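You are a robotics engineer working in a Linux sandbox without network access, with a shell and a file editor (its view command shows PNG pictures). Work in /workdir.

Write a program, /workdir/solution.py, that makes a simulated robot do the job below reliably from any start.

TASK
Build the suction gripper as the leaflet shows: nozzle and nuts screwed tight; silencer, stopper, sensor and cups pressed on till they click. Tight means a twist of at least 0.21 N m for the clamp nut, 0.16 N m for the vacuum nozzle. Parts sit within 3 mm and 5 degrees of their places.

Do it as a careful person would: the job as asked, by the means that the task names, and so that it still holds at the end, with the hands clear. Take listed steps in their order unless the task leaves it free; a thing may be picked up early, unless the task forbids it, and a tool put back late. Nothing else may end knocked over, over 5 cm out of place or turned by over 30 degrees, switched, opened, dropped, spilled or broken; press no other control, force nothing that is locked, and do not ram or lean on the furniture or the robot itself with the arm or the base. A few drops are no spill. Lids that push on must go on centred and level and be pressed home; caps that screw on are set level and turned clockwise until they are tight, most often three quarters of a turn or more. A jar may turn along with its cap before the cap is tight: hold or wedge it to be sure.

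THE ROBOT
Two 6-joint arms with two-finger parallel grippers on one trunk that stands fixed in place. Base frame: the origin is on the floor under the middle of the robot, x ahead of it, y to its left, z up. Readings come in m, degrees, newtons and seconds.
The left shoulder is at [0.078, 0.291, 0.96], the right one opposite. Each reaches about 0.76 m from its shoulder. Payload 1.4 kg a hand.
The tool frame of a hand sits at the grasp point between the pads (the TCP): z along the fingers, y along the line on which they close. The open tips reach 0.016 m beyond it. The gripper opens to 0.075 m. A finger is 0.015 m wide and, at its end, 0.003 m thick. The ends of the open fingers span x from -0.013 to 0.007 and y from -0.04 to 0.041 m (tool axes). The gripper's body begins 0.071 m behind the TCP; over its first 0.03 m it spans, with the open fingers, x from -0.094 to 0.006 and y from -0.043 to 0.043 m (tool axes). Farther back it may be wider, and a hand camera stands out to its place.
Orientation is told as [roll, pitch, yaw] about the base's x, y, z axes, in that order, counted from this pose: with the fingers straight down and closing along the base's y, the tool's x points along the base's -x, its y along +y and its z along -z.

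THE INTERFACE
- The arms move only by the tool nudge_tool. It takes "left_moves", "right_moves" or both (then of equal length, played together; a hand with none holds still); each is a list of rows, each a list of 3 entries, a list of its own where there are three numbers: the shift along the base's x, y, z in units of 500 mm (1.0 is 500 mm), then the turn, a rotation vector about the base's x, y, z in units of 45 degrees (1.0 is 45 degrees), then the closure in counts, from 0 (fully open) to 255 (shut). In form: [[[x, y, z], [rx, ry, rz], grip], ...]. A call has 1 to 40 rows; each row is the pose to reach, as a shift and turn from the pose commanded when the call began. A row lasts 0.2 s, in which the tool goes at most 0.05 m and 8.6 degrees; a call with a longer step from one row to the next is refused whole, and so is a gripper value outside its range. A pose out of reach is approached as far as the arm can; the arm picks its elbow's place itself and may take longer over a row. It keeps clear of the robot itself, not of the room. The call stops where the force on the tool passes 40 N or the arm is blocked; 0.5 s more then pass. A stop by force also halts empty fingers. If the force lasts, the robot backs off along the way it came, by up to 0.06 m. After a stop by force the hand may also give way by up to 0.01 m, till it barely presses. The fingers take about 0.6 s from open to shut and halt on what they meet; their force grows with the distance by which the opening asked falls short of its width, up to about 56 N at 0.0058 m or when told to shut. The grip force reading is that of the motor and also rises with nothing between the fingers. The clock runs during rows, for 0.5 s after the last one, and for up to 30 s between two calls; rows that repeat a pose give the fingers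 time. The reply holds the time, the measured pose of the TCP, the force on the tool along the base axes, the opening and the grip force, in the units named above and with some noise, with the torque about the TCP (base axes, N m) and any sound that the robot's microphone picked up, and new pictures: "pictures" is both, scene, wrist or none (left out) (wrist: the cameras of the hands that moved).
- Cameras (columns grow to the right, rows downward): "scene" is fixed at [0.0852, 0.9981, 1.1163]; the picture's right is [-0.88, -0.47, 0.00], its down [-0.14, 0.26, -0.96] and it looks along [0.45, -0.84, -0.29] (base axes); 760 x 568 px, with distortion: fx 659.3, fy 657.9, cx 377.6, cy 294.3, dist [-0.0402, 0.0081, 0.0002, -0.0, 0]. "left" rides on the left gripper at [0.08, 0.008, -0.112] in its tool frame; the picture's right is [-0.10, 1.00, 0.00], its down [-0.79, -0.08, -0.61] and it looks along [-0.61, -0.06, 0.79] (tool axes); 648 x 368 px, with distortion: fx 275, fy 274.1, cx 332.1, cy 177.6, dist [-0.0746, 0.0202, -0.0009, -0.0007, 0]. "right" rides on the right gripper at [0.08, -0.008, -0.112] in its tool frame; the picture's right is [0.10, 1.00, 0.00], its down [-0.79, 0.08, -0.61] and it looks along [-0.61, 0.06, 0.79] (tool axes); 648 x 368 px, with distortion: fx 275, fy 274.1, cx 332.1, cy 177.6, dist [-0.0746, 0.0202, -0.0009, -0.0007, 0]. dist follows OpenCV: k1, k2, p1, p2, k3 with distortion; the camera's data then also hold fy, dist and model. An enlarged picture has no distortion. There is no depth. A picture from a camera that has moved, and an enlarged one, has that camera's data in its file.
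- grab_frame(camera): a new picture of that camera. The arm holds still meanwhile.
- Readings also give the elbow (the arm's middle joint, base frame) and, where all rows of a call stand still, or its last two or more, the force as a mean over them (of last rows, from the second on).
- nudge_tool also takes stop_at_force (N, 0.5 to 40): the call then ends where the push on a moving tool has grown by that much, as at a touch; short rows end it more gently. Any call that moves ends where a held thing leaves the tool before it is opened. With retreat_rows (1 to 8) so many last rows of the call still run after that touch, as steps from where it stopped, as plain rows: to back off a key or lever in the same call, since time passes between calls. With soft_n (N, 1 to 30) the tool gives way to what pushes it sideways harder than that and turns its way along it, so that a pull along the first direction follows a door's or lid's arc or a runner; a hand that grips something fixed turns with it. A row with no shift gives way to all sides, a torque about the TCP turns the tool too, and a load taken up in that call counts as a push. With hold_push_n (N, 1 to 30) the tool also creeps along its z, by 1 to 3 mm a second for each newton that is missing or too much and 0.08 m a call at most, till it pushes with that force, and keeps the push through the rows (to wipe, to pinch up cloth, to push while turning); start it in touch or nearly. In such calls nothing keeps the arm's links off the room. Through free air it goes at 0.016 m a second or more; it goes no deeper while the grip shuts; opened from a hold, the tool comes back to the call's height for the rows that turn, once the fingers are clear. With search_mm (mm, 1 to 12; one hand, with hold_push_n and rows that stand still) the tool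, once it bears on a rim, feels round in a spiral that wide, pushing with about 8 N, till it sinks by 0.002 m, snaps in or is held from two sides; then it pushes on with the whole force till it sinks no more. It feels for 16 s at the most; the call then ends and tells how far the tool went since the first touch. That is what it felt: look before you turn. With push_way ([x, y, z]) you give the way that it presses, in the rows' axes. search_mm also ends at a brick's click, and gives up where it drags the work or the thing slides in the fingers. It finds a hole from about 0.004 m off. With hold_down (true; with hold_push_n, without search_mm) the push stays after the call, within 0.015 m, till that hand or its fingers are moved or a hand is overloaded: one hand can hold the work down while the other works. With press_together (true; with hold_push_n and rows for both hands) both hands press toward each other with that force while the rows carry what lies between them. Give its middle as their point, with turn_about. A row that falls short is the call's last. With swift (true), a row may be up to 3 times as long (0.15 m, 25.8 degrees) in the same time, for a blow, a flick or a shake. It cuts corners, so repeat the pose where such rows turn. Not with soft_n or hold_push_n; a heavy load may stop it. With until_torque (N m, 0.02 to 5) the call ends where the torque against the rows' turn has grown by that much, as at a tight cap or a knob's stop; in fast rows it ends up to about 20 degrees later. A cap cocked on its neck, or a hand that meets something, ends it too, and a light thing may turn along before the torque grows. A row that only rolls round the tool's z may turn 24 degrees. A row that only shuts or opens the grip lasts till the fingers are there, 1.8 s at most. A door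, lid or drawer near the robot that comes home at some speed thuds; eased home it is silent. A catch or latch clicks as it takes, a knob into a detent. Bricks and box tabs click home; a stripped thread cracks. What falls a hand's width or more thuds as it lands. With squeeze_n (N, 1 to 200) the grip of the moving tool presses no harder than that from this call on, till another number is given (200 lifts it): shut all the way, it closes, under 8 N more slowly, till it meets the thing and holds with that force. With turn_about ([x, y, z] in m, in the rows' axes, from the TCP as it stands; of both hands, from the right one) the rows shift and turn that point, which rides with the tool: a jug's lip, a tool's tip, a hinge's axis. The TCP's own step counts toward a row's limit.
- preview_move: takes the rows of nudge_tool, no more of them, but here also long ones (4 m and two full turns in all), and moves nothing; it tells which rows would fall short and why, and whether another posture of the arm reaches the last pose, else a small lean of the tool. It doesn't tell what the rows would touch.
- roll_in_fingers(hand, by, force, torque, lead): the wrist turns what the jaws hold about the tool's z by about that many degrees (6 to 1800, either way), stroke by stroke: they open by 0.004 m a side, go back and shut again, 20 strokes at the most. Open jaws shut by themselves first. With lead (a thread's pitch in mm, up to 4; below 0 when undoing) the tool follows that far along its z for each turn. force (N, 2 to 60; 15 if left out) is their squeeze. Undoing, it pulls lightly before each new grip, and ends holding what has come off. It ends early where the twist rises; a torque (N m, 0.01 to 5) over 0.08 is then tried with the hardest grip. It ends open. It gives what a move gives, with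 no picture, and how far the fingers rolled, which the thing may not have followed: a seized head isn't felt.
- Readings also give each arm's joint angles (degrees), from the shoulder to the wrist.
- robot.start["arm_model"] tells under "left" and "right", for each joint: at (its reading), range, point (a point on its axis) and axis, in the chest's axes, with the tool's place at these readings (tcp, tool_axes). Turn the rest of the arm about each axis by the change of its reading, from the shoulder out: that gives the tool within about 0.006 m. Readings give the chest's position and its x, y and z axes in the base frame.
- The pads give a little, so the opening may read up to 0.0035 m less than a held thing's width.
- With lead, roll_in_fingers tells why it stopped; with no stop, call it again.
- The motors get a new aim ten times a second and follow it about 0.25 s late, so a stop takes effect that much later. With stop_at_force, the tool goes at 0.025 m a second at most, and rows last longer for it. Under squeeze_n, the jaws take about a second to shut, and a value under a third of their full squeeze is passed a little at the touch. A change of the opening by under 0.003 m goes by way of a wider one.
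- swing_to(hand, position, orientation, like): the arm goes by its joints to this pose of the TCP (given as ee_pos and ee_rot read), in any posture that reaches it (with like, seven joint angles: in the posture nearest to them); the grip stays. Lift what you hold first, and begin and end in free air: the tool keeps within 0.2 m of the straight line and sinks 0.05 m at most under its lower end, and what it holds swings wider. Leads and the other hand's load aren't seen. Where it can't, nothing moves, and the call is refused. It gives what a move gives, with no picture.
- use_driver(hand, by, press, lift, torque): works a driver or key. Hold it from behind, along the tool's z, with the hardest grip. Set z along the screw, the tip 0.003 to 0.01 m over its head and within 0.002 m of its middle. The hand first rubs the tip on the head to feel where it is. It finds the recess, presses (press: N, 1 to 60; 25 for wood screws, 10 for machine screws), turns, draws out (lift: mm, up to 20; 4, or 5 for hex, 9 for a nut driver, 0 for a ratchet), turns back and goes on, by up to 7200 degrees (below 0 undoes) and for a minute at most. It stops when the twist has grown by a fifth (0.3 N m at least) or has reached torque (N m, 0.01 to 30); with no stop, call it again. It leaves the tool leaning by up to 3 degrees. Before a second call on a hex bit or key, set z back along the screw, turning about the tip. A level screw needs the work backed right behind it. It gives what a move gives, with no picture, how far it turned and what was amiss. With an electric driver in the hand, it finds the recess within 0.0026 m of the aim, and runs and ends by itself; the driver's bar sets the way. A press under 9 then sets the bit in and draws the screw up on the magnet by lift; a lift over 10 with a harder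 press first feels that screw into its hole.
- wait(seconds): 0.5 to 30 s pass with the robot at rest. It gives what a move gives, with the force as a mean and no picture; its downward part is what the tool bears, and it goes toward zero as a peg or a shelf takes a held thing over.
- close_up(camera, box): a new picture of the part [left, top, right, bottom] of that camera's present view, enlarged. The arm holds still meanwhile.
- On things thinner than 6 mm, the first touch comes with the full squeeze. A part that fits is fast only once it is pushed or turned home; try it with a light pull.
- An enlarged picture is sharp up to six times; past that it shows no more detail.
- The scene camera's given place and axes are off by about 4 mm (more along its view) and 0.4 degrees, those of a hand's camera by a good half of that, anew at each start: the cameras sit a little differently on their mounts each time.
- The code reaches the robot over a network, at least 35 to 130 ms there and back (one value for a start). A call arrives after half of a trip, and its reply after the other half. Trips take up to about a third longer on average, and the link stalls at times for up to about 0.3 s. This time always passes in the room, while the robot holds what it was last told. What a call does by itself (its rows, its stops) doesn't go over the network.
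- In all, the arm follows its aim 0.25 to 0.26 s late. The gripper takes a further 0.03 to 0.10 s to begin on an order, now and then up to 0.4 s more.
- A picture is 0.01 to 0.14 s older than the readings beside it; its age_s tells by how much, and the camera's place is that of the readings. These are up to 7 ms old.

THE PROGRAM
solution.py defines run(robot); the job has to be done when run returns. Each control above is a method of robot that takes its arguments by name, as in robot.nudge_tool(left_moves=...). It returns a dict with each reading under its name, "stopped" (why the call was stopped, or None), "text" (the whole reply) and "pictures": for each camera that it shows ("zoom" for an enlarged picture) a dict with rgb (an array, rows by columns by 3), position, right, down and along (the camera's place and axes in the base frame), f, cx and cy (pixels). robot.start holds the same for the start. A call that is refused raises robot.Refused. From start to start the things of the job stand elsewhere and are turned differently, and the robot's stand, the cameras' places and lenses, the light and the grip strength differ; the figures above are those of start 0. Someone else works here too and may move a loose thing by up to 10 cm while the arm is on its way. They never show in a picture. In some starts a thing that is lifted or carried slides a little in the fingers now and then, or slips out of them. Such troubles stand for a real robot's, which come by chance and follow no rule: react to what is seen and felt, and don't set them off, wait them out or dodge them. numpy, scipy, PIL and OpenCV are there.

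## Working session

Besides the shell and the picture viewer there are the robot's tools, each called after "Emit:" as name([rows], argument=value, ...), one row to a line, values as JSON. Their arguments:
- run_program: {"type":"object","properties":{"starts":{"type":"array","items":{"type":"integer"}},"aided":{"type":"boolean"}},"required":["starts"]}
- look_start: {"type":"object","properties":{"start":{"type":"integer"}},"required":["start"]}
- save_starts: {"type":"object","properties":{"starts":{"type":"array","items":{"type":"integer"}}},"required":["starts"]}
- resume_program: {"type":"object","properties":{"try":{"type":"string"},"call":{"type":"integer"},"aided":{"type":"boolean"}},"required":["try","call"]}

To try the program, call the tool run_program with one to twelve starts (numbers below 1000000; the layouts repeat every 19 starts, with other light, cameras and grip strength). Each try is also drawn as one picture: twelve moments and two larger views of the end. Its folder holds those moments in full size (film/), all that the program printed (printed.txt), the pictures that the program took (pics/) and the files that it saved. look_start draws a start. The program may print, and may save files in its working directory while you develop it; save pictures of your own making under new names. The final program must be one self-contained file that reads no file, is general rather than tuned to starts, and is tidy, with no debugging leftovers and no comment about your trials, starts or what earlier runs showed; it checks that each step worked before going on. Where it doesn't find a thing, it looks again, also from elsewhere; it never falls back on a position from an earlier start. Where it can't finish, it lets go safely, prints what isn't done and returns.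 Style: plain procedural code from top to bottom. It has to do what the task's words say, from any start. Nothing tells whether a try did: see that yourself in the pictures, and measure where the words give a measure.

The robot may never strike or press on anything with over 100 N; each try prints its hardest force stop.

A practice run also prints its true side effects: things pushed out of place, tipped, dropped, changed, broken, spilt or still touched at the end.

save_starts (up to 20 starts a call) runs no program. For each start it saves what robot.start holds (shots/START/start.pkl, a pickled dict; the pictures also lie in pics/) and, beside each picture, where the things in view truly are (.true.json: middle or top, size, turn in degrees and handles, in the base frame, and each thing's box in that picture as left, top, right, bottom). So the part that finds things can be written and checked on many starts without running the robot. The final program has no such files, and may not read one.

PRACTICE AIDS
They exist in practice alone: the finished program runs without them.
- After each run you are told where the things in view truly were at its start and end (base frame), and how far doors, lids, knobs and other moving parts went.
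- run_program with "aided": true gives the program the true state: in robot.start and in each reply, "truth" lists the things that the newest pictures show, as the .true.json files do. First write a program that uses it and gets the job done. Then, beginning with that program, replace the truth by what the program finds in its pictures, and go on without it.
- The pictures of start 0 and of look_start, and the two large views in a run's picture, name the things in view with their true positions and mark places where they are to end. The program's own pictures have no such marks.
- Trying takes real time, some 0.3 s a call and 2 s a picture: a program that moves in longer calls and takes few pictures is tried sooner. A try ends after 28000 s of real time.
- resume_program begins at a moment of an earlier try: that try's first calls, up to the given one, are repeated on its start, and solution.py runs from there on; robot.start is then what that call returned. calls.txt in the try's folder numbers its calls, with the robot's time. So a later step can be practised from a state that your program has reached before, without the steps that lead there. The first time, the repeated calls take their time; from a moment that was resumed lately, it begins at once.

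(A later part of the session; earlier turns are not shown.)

View /tmp/m.png

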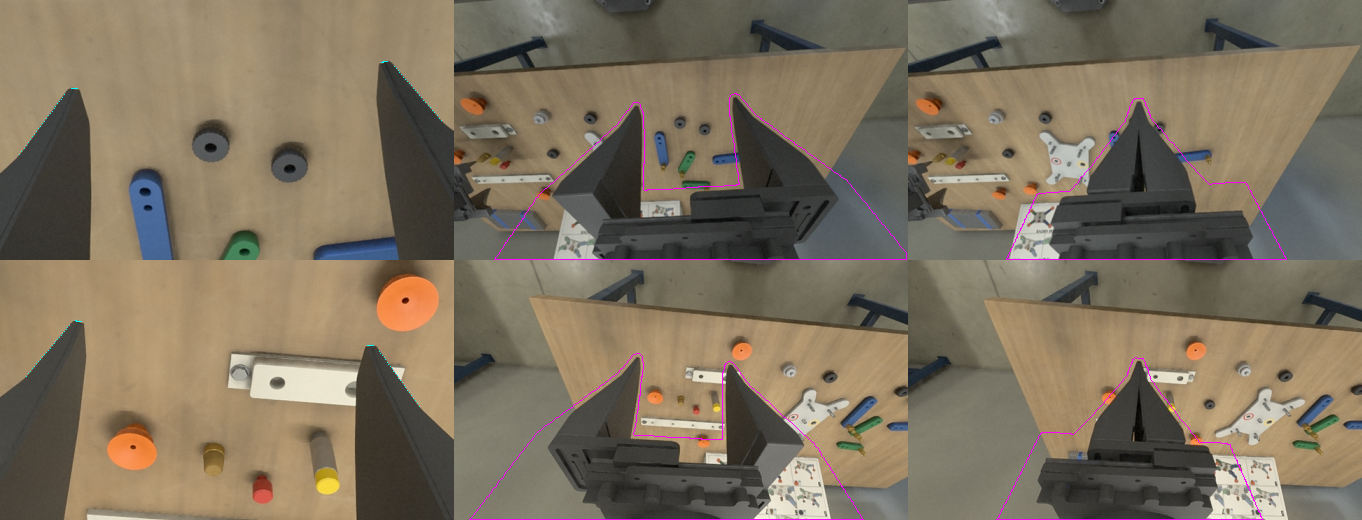

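```bash
cd /workdir && ls -la . src tools dev && cat src/10_geometry.py src/20_models.py
```

```text
.:
total 48
drwxr-xr-x  9 agent agent 4096 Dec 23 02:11 .
drwxr-xr-x 22 root  root  4096 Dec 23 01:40 ..
drwxr-xr-x  2 agent agent 4096 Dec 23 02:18 dev
drwxr-xr-x  2 agent agent 4096 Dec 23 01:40 pics
drwxr-xr-x 10 agent agent 4096 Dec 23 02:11 runs
drwxr-xr-x 22 agent agent 4096 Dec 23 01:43 shots
-rw-r--r--  1 agent agent 6315 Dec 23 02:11 solution.py
drwxr-xr-x  2 agent agent 4096 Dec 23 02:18 src
drwxr-xr-x  3 agent agent 4096 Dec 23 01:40 start0
drwxr-xr-x  2 agent agent 4096 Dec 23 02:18 tools

dev:
total 36
drwxr-xr-x 2 agent agent 4096 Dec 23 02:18 .
drwxr-xr-x 9 agent agent 4096 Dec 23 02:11 ..
-rw-r--r-- 1 agent agent  899 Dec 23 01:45 base0.py
-rw-r--r-- 1 agent agent 4491 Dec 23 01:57 base1.py
-rw-r--r-- 1 agent agent  432 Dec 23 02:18 hooks.py
-rw-r--r-- 1 agent agent  864 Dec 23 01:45 rec.py
-rw-r--r-- 1 agent agent 4225 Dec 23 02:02 vis0.py

src:
total 52
drwxr-xr-x 2 agent agent  4096 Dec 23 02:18 .
drwxr-xr-x 9 agent agent  4096 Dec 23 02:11 ..
-rw-r--r-- 1 agent agent  1484 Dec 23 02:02 10_geometry.py
-rw-r--r-- 1 agent agent  7113 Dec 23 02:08 20_models.py
-rw-r--r-- 1 agent agent  4456 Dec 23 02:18 30_arms.py
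-rw-r--r-- 1 agent agent  7053 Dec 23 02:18 40_motion.py
-rw-r--r-- 1 agent agent 12411 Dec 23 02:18 50_vision.py

tools:
total 44
drwxr-xr-x 2 agent agent 4096 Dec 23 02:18 .
drwxr-xr-x 9 agent agent 4096 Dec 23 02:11 ..
-rw-r--r-- 1 agent agent  422 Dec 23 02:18 build.py
-rw-r--r-- 1 agent agent 2166 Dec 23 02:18 env.py
-rw-r--r-- 1 agent agent  720 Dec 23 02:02 env0.py
-rw-r--r-- 1 agent agent 1274 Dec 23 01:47 kin0.py
-rw-r--r-- 1 agent agent  706 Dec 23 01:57 logs.py
-rw-r--r-- 1 agent agent  747 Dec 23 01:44 mont.py
-rw-r--r-- 1 agent agent 1378 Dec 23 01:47 plot.py
-rw-r--r-- 1 agent agent 1823 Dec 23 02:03 shapefit.py
-rw-r--r-- 1 agent agent  291 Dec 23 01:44 truth.py
import cv2
import numpy as np
from scipy.spatial.transform import Rotation

cv2.setNumThreads(1)
MM = 0.001
DEG = np.pi / 180
BENCH = 0.74
UP = np.array([0.0, 0.0, 1.0])
HANDS = ("left", "right")
SIDE = {"left": 1, "right": -1}
OTHER = {"left": "right", "right": "left"}


# ---------------------------------------------------------------- poses (4 x 4 matrices)

def turn(vector):
    return cv2.Rodrigues(np.array(vector, float))[0]


def turn_vector(R):
    return Rotation.from_matrix(R).as_rotvec()


def pose(position, R=np.eye(3)):
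    T = np.eye(4)
    T[:3, :3], T[:3, 3] = R, position
    return T


def flat_pose(x, y, z=BENCH, yaw=0.0):
    return pose([x, y, z], turn(UP * yaw))


def inverse(T):
    return pose(-T[:3, :3].T @ T[:3, 3], T[:3, :3].T)


def apply(T, points):
    return np.asarray(points) @ T[:3, :3].T + T[:3, 3]


def shifted(T, shift):
    return pose(T[:3, 3] + shift, T[:3, :3])


def nudged(T, twist):
    return pose(T[:3, 3] + twist[:3], turn(twist[3:]) @ T[:3, :3])


def difference(A, B):
    """The shift and turn (base axes) that take pose B to pose A."""
    return np.r_[A[:3, 3] - B[:3, 3], turn_vector(A[:3, :3] @ B[:3, :3].T)]


def norm(v):
    return np.linalg.norm(v, axis=-1)


def unit(v):
    return v / (norm(v)[..., None] + 1e-12)


def yaw_of(T):
    return np.arctan2(T[1, 0], T[0, 0])


def angle_between(a, b):
    return np.arccos(np.clip(a @ b, -1, 1))


def wrapped(angle):
    return (angle + np.pi) % (2 * np.pi) - np.pi


# ---------------------------------------------------------------- the parts' shapes (mm)

def solid(colour, profile, at=(0, 0), half=(0, 0), yaw=0.0, creases=()):
    """A profile of (radius, height) swept round a point, line or rectangle; creases are its rings that show as lines."""
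    profile = np.array(profile, float) * MM
    hx, hy = np.array(half) * MM
    corners = np.array([[hx, hy], [-hx, hy], [-hx, -hy], [hx, -hy], [hx, hy]])
    steps = int(np.clip(profile[:, 0].max() / MM * 1.3, 4, 18))
    core, out = [], []
    for k in range(4):
        for a in (k + (np.arange(steps) + 0.5) / steps) * np.pi / 2:
            core.append(corners[k])
            out.append([np.cos(a), np.sin(a)])
        n = int(norm(corners[k + 1] - corners[k]) / (2 * MM))
        for s in (np.arange(n) + 0.5) / max(n, 1):
            core.append(corners[k] + s * (corners[k + 1] - corners[k]))
            out.append([np.cos((k + 1) * np.pi / 2), np.sin((k + 1) * np.pi / 2)])
    pad = ((0, 0), (0, 1))
    return dict(colour=colour, profile=profile, half=np.array([hx, hy]), creases=creases,
                frame=flat_pose(at[0] * MM, at[1] * MM, 0, yaw), core=np.pad(core, pad), out=np.pad(out, pad))


def ring(colour, radius, height, at=(0, 0)):
    """A circle on a flat face: a hole's mouth or the edge of a painted mark."""
    return solid(colour, [(radius, height)], at, creases=(0,))


PLATE, ARM_THICK, PIN_STEP = 12.0, 14.0, 17.0
RING_Y = 37.0
STUDS = [(-58, 34, 145), (-58, -34, -145), (58, 34, 35), (58, -34, -35)]
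POST = {"long": 94.5, "short": 64.5}


def hub_shape():
    shape = [solid("white", [(0.1, 0), (0.1, PLATE)], half=(67.45, 53.45)),
             solid("steel", [(5, PLATE), (5, 21.5), (3.7, 22.8)]),
             ring("red", 14.5, PLATE, (0, RING_Y)), ring("white", 10.4, PLATE, (0, RING_Y)),
             ring("yellow", 14.5, PLATE, (0, -RING_Y)), ring("white", 10.4, PLATE, (0, -RING_Y))]
    for (x, y, yaw), leg in zip(STUDS, (52, 52, 36, 36)):
        way = np.array([np.cos(yaw * DEG), np.sin(yaw * DEG)])
        shape += [solid("white", [(14.55, 0), (14.55, PLATE)], (x, y) + way * leg / 2, (leg / 2, 0), yaw * DEG),
                  solid("steel", [(4, PLATE), (4, 36.8), (2.7, 38.1)], (x, y)),
                  solid("steel", [(3, PLATE), (3, 18.9), (1.7, 20.2)], (x, y) + way * PIN_STEP)]
    return shape


def arm_shape(colour, post):
    return [solid(colour, [(12.75, 0), (12.75, ARM_THICK)], (post / 2, 0), (post / 2, 0)),
            ring("any", 4.7, ARM_THICK), ring("any", 3.6, ARM_THICK, (PIN_STEP, 0)),
            solid("brass", [(7.4, ARM_THICK), (7.4, 29), (6.4, 30), (4, 30), (4, 38.8), (2.7, 40.1)], (post, 0))]


SHAPES = {
    "hub": hub_shape(),
    "long": arm_shape("blue", POST["long"]),
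    "short": arm_shape("green", POST["short"]),
    "nut": [solid("black", [(8, 0), (8, 5), (13.7, 5), (13.7, 14.9)]), ring("any", 4.55, 14.9)],
    "nozzle": [solid("steel", [(11, 0), (11, 5), (13.6, 5), (13.6, 16.6), (11, 16.6), (11, 24.8), (10, 25.8), (4, 25.8),
                               (4, 32.8), (2.8, 34)], creases=(3, 6, 9))],
    "silencer": [solid("brass", [(9.4, 0), (9.4, 8.5), (9, 9), (8, 22.9), (6.5, 25.1)], creases=(4,))],
    "stopper": [solid("red", [(4, 0), (5, 1), (5, 10), (9, 10), (9, 22.6), (7.5, 24.1)], creases=(5,))],
    "sensor": [solid("steel", [(6, 0), (7, 1), (7, 10), (9.45, 10), (9.45, 46)]),
               solid("yellow", [(9, 46), (9, 57), (8, 58)], creases=(0, 2))],
    "cup": [solid("orange", [(9, 0), (9, 11), (16, 13.5), (16, 15.4), (11, 19), (20, 25), (20, 26)], creases=(6,))],
}


def inside(part, points, margin):
    """Which points (in the solid's own frame) lie more than the margin deep in it."""
    r, z = part["profile"].T
    gap = np.abs(points[..., :2]) - part["half"]
    away = norm(np.maximum(gap, 0)) + np.minimum(gap.max(-1), 0)
    height = points[..., 2]
    return (height > z[0] + margin) & (height < z[-1] - margin) & (away < np.interp(height, z, r) - margin)


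def hidden(points, eye, things):
    """Which points the things, a list of (kind, pose), hide from the eye."""
    out = np.zeros(len(points), bool)
    for kind, T in things:
        for part in SHAPES[kind]:
            r, z = part["profile"].T
            if len(z) < 2:
                continue
            back = inverse(T @ part["frame"])
            start = apply(back, points)
            way = unit(apply(back, eye) - start) + 1e-9
            size = part["half"] + r.max()
            a, b = (np.r_[-size, z[0]] - start) / way, (np.r_[size, z[-1]] - start) / way
            near, far = np.maximum(np.minimum(a, b).max(1), 0), np.maximum(a, b).min(1)
            hit = np.flatnonzero((far > near) & ~out)
            along = near[hit, None] + (far - near)[hit, None] * np.linspace(0.02, 0.98, 25)
            out[hit] = inside(part, start[hit, None] + way[hit, None] * along[..., None], 0.12 * MM).any(1)
    return out


def outline(kind, eye):
    """Points on the edges that a part shows to an eye (both in the part's frame): place, tangent, outward way, colour."""
    rows, colours = [], []
    for part in SHAPES[kind]:
        profile, core, out = part["profile"], part["core"], part["out"]
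        seen_from = apply(inverse(part["frame"]), eye)
        rings = core + profile[:, :1, None] * out + profile[:, 1:, None] * UP
        slopes = np.vstack([[1, 0], unit(np.diff(profile, axis=0)), [-1, 0]])
        normals = slopes[:, 1:, None] * out - slopes[:, :1, None] * UP
        found = []
        for i, points in enumerate(rings):
            sight = unit(seen_from - points)
            below, above = (sight * normals[i]).sum(1), (sight * normals[i + 1]).sum(1)
            convex = slopes[i, 0] * slopes[i + 1, 1] - slopes[i, 1] * slopes[i + 1, 0] > 0
            rim = (below * above < 0) & convex
            keep = rim | ((above > 0.1) & (i in part["creases"]))
            outward = np.where(rim[:, None], normals[i] + normals[i + 1], out if i == len(rings) - 1 else -UP)
            found.append(np.stack([points, np.cross(UP, out), outward], 1)[keep])
            length = norm(profile[min(i + 1, len(profile) - 1)] - profile[i])
            if length > 2 * MM and profile[i, 0] > MM:
                for j in np.flatnonzero(above * np.roll(above, 1) < 0):
                    w = above[j] / (above[j] - above[j - 1])
                    low, high, normal = ((1 - w) * v[j] + w * v[j - 1] for v in (points, rings[i + 1], normals[i + 1]))
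                    n = int(length / (1.2 * MM))
                    found.append(np.array([[low + (high - low) * (k + 0.5) / n, unit(high - low), normal] for k in range(n)]))
        found = np.concatenate(found) @ part["frame"][:3, :3].T
        found[:, 0] += part["frame"][:3, 3]
        if part["half"].any():
            for neighbour in SHAPES[kind]:
                if neighbour is not part and neighbour["half"].any():
                    found = found[~inside(neighbour, apply(inverse(neighbour["frame"]), found[:, 0]), -MM)]
        rows.append(found)
        colours += [part["colour"]] * len(found)
    return np.concatenate(rows), np.array(colours)
```

```bash
cd /workdir && cat src/30_arms.py src/40_motion.py
```

```text
# ---------------------------------------------------------------- the arms' geometry
# Joints, in radians: base, shoulder, elbow, wrist pitch, wrist tilt, roll.

DOWN = np.diag([-1.0, 1.0, -1.0])
BASE = {hand: np.array([0.06, 0.3 * SIDE[hand], 0.0]) for hand in HANDS}
JOINT_POINTS = np.array([[0, 0, 0.96], [0.02, 0, 0.96], [0.02, 0, 1.224], [0.265, 0, 1.284], [0.265, 0, 1.21], [0.265, 0, 1.175]])
JOINT_AXES = np.array([[0, 0, 1.0], [0, 1, 0], [0, 1, 0], [0, 1, 0], [1, 0, 0], [0, 0, 1]])
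JOINT_ZERO = np.array([0, 0, 90, 90, 0, 0]) * DEG
TCP_AT_ZERO = np.array([0.221, 0, 1.0437])
LOWEST = np.array([-100, -40, 24, -80, -70, -113]) * DEG
HIGHEST = np.array([100, 112, 165, 80, 70, 113]) * DEG
STIFFNESS = np.array([80, 80, 80, 10, 10, 10.0])

# Calibration: joint offsets, flex of three joints under gravity, the camera's seat, and its depth scale.
CALIBRATION_SPREAD = np.r_[np.array([1, 2, 2, 3, 3, 4, 0.12, 0.15, 0.7]) * DEG, [4 * MM] * 3, [0.4 * DEG] * 3, 0.006]

robot = None
arms = {}
parts = []
bench = {}


def new_arm():
    return dict(command=None, joints=None, opening=0.075, grip=0, load=None, adrift=True, parked=False,
                calibration=np.zeros(len(CALIBRATION_SPREAD)), tint=np.zeros(3),
                lag=np.array([[0.38, 1.1, 0.55, 0.55, 0.6, 0.58], [0.38, 1.4, 0.85, 0.55, 0.6, 0.58]]) * DEG)


def chain(hand, q):
    """The tool's pose and each joint's point and axis."""
    R, t, points, axes = np.eye(3), BASE[hand], [], []
    for point, axis, angle in zip(JOINT_POINTS, JOINT_AXES, q - JOINT_ZERO):
        points.append(R @ point + t)
        axes.append(R @ axis)
        step = turn(axis * angle)
        t, R = t + R @ (point - step @ point), R @ step
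    return pose(R @ TCP_AT_ZERO + t, R @ DOWN), np.array(points), np.array(axes)


def bend(q, calibration):
    """How far the links truly stand from what the motors read."""
    upper = q[..., 1]
    fore = upper + q[..., 2] - 13.8 * DEG
    pitch = upper + q[..., 2] + q[..., 3] - np.pi
    wrist = 0.1 - 1.5 * np.sin(pitch)
    elbow = wrist + 5.1 * np.sin(fore)
    shoulder = elbow + 8.4 * np.sin(upper)
    none = 0 * upper
    return calibration[:6] + np.stack([none, shoulder - 9, elbow - 5, wrist - 0.4, none, none], -1) * np.r_[0, calibration[6:9] + np.array([0.08, 0.05, 0.5]) * DEG, 0, 0]


def tool_pose(hand, q=None):
    q = arms[hand]["joints"] if q is None else q
    return chain(hand, q + bend(q, arms[hand]["calibration"]))[0]


def jacobian(hand, q, point):
    _, points, axes = chain(hand, q + bend(q, arms[hand]["calibration"]))
    return np.vstack([np.cross(axes, point - points).T, axes.T])


def camera_seat(hand, calibration):
    s = SIDE[hand]
    axes = np.array([[-0.0978 * s, 0.9952, 0], [-0.7872, -0.0774 * s, -0.6118], [-0.6089, -0.0598 * s, 0.791]]).T
    return nudged(pose([0.08, 0.008 * s, -0.112], Rotation.from_matrix(axes).as_matrix()), calibration[9:15])


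def solve(hand, T):
    """Motor angles for one or many true tool poses, and how far they stay within the joints' range."""
    wrist = T[..., :3, 3] - 0.044 * T[..., :3, 0] - 0.1663 * T[..., :3, 2] - BASE[hand]
    base = np.arctan2(wrist[..., 1], wrist[..., 0])
    R = T[..., :3, :3] @ DOWN
    c, s = np.cos(base)[..., None], np.sin(base)[..., None]
    ahead, aside = c * R[..., 0, :] + s * R[..., 1, :], c * R[..., 1, :] - s * R[..., 0, :]
    pitch = np.arctan2(ahead[..., 2], R[..., 2, 2])
    out = norm(wrist[..., :2]) + 0.074 * np.sin(pitch) - 0.02
    rise = wrist[..., 2] + 0.074 * np.cos(pitch) - 0.96
    upper, fore = 0.264, np.hypot(0.245, 0.06)
    fold = np.arccos(np.clip((out ** 2 + rise ** 2 - upper ** 2 - fore ** 2) / (2 * upper * fore), -1, 1))
    shoulder = np.arctan2(out, rise) - np.arctan2(fore * np.sin(fold), upper + fore * np.cos(fold))
    elbow = fold + np.arctan2(0.06, 0.245)
    true = np.stack([base, shoulder, elbow, pitch - shoulder - elbow + np.pi, -np.arcsin(np.clip(aside[..., 2], -1, 1)),
                     np.arctan2(aside[..., 0], aside[..., 1])], -1)
    q = true
    for _ in range(3):
        q = true - bend(q, arms[hand]["calibration"])
    return q, np.minimum(q - LOWEST, HIGHEST - q).min(-1)


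def hand_axes(yaw, lean):
    """Fingers down and closing level, heading along yaw, with the tips swung forward by lean."""
    return turn(UP * yaw) @ turn([0, -lean, 0]) @ DOWN


def finger_point(x, thick, z, side, opening):
    return np.array([x * MM, side * (opening / 2 + thick * MM), z * MM])


# ---------------------------------------------------------------- moving the soft arms

class Trouble(Exception):
    """A step has failed and has to be begun again."""


def take_readings(reply):
    for hand in HANDS:
        a, s = reply[hand + "_joint angles"], SIDE[hand]
        q = np.array([-s * a[0], a[1], a[3], a[4], s * (a[5] - 90), s * a[6]]) * DEG
        T, points, axes = chain(hand, q)
        read = pose(reply[hand + "_ee_pos"], Rotation.from_euler("xyz", reply[hand + "_ee_rot"], degrees=True).as_matrix() @ DOWN)
        rows = np.vstack([10 * np.cross(axes, T[:3, 3] - points).T, axes.T, np.eye(6)])
        miss = np.r_[difference(read, T) * [10, 10, 10, 1, 1, 1], np.zeros(6)]
        arms[hand].update(joints=q + np.linalg.lstsq(rows, miss, rcond=None)[0], opening=reply[hand + "_grip_width"])
    return reply


def play(hand, commands, **options):
    """Sends motor aims, one a row, and returns the text of the replies."""
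    arm, text = arms[hand], ""
    arm["parked"] = False
    aims = [arm["command"]]
    for q in commands:
        step = difference(chain(hand, q)[0], chain(hand, aims[-1])[0])
        aims += list(np.linspace(aims[-1], q, int(max(norm(step[:3]) / 0.046, norm(step[3:]) / (8 * DEG))) + 2)[1:])
    for first in range(1, len(aims), 20):
        batch = aims[first:first + 20]
        start = chain(hand, arm["command"])[0]
        steps = [difference(chain(hand, q)[0], start) for q in batch]
        rows = [[(d[:3] / 0.5).tolist(), (d[3:] / (45 * DEG)).tolist(), arm["grip"]] for d in steps]
        reply = take_readings(robot.nudge_tool(**{hand + "_moves": rows}, **options))
        arm["command"] = batch[-1]
        robot.note(h=hand, cmd=batch[-1], q=arm["joints"], T=tool_pose(hand))  #dbg
        text += reply["text"]
        if reply["stopped"]:
            arm.update(command=arm["joints"], adrift=True)
            raise Trouble("the %s arm was stopped: %s" % (hand, reply["stopped"]))
    return text


def anchor(hand, q):
    """An absolute move in free air, after which the commanded pose is known again."""
    T, s, d = chain(hand, q)[0], SIDE[hand], q / DEG
    take_readings(robot.swing_to(hand=hand, position=T[:3, 3].tolist(),
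                                 orientation=Rotation.from_matrix(T[:3, :3] @ DOWN).as_euler("xyz", degrees=True).tolist(),
                                 like=np.array([-s * d[0], d[1], 0, d[2], d[3], 90 + s * d[4], s * d[5]]).tolist()))
    arms[hand].update(command=q, adrift=False)


def friction_scale(q):
    """The shoulder's friction grows with the weight that it bears."""
    weight = 8.4 * np.sin(q[1]) + 5.1 * np.sin(q[1] + q[2] - 13.8 * DEG) + 1.5 * np.sin(q[1] + q[2] + q[3])
    return np.array([1, (2 + abs(weight)) / 11, 1, 1, 1, 1])


def lead(hand, q, way):
    """How far the aim has to run ahead of joints that slide that way (-1 to 1); with 0 it leaves them at rest."""
    forward, back = arms[hand]["lag"] * friction_scale(q)
    return (forward - back) / 2 + way * (forward + back) / 2


def follow(hand, path, speed=1.0, free=True):
    """Runs along motor angles, easing in and out. In free air it learns the joints' friction from where they end."""
    arm = arms[hand]
    path = np.vstack([arm["joints"], path])
    poses = [chain(hand, q)[0] for q in path]
    steps = np.array([difference(b, a) for a, b in zip(poses, poses[1:])])
    length = np.r_[0, np.cumsum(np.maximum(norm(steps[:, :3]) / 0.036, norm(steps[:, 3:]) / (7 * DEG)) + 1e-6)]
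    count = int(length[-1] / speed) + 4
    pace = np.minimum(1, np.minimum(np.arange(1, count + 1) / 2.5, np.arange(count, 0, -1) / 4.5))
    marks = np.r_[0, np.cumsum(pace)] / pace.sum() * length[-1]
    aims = np.stack([np.interp(marks, length, column) for column in path.T], 1)
    ways = np.tanh(np.diff(aims, axis=0) / pace[:, None] / (0.08 * DEG))
    commands = [q + lead(hand, q, way) for q, way in zip(aims[1:], ways)]
    play(hand, commands + [commands[-1], aims[-1] + lead(hand, aims[-1], 0)])
    short = aims[-1] - arm["joints"]
    if np.abs(short).max() > 3 * DEG:
        arm["adrift"] = True
        print("   adrift", hand, short / DEG, aims[-1] / DEG)  #dbg
    elif free:
        for j in np.flatnonzero(np.abs(ways[-3:].mean(0)) > 0.99):
            row = int(ways[-1, j] < 0)
            arm["lag"][row, j] = np.clip(arm["lag"][row, j] + 0.2 * short[j] * ways[-1, j], 0.1 * DEG, (2.2 if j in (1, 2) else 1) * DEG)


def glide(hand, goal, speed=0.4, free=True):
    """Moves the tool along a straight line."""
    start = tool_pose(hand)
    step = difference(goal, start)
    q, room = solve(hand, np.array([nudged(start, step * s) for s in np.linspace(0, 1, 13)[1:]]))
    if room.min() < -5 * DEG:
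        raise Trouble("out of the %s arm's reach" % hand)
    follow(hand, q, speed, free)


def inch(hand, change):
    """A small move of the joints: a ramp for those that go far enough to slide evenly, a pulse for the others."""
    q = arms[hand]["joints"]
    way, size = np.sign(change), np.abs(change)
    rest = lead(hand, q, 0)
    slide = lead(hand, q, way)
    pulse = np.where(size > 0.035 * DEG, rest + 1.55 * (slide - rest) + change / 0.35, rest)
    ramp_rows = [q + change / 2 + slide, q + change + slide, q + change + slide]
    pulse_rows = [q + rest, q + pulse, q + rest]
    return play(hand, [np.where(size > 0.4 * DEG, a, b) for a, b in zip(ramp_rows, pulse_rows)] + [q + change + rest])


def correction(hand, goal, point, tolerance):
    """The least change of the joints that brings a point of the tool to where the goal has it, and the miss in tolerances."""
    T = tool_pose(hand)
    miss = np.r_[apply(goal, point) - apply(T, point), difference(goal, T)[3:]] / tolerance
    J = jacobian(hand, arms[hand]["joints"], apply(T, point)) / tolerance[:, None]
    ease = np.array([0.5, 0.8, 0.8, 1.2, 1.2, 1.2]) * DEG * max(1, norm(miss) / 2)
    return np.linalg.solve(J.T @ J + np.diag(ease ** -2), J.T @ miss), max(norm(miss[:2]), np.abs(miss[2:]).max())


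def settle(hand, goal, point=(0, 0, 0), across=0.4 * MM, height=0.8 * MM, tilt=0.7 * DEG):
    tolerance = np.array([across, across, height, tilt, tilt, tilt])
    for attempt in range(14):
        change, miss = correction(hand, goal, np.array(point), tolerance)
        if miss < 1 + attempt / 10:
            break
        inch(hand, change * (1 + attempt / 12))
    robot.note(settle=(attempt, miss, across))  #dbg


def set_grip(hand, opening, squeeze=200):
    arms[hand]["grip"] = int(np.clip(round(255 * (1 - opening / 0.075)), 0, 255))
    play(hand, [arms[hand]["command"]] * 2, squeeze_n=squeeze)


def press(hand, goal, point, forces):
    """Holds the tool toward the goal while a point of it pushes down with these forces, one a row."""
    q = solve(hand, goal)[0]
    give = jacobian(hand, q, apply(goal, point))[2] / -STIFFNESS
    return play(hand, [q + lead(hand, q, 0) + give * force for force in forces])


def relax(hand):
    q = arms[hand]["joints"]
    return play(hand, np.linspace(arms[hand]["command"], q + lead(hand, q, 0), 4)[1:])
```

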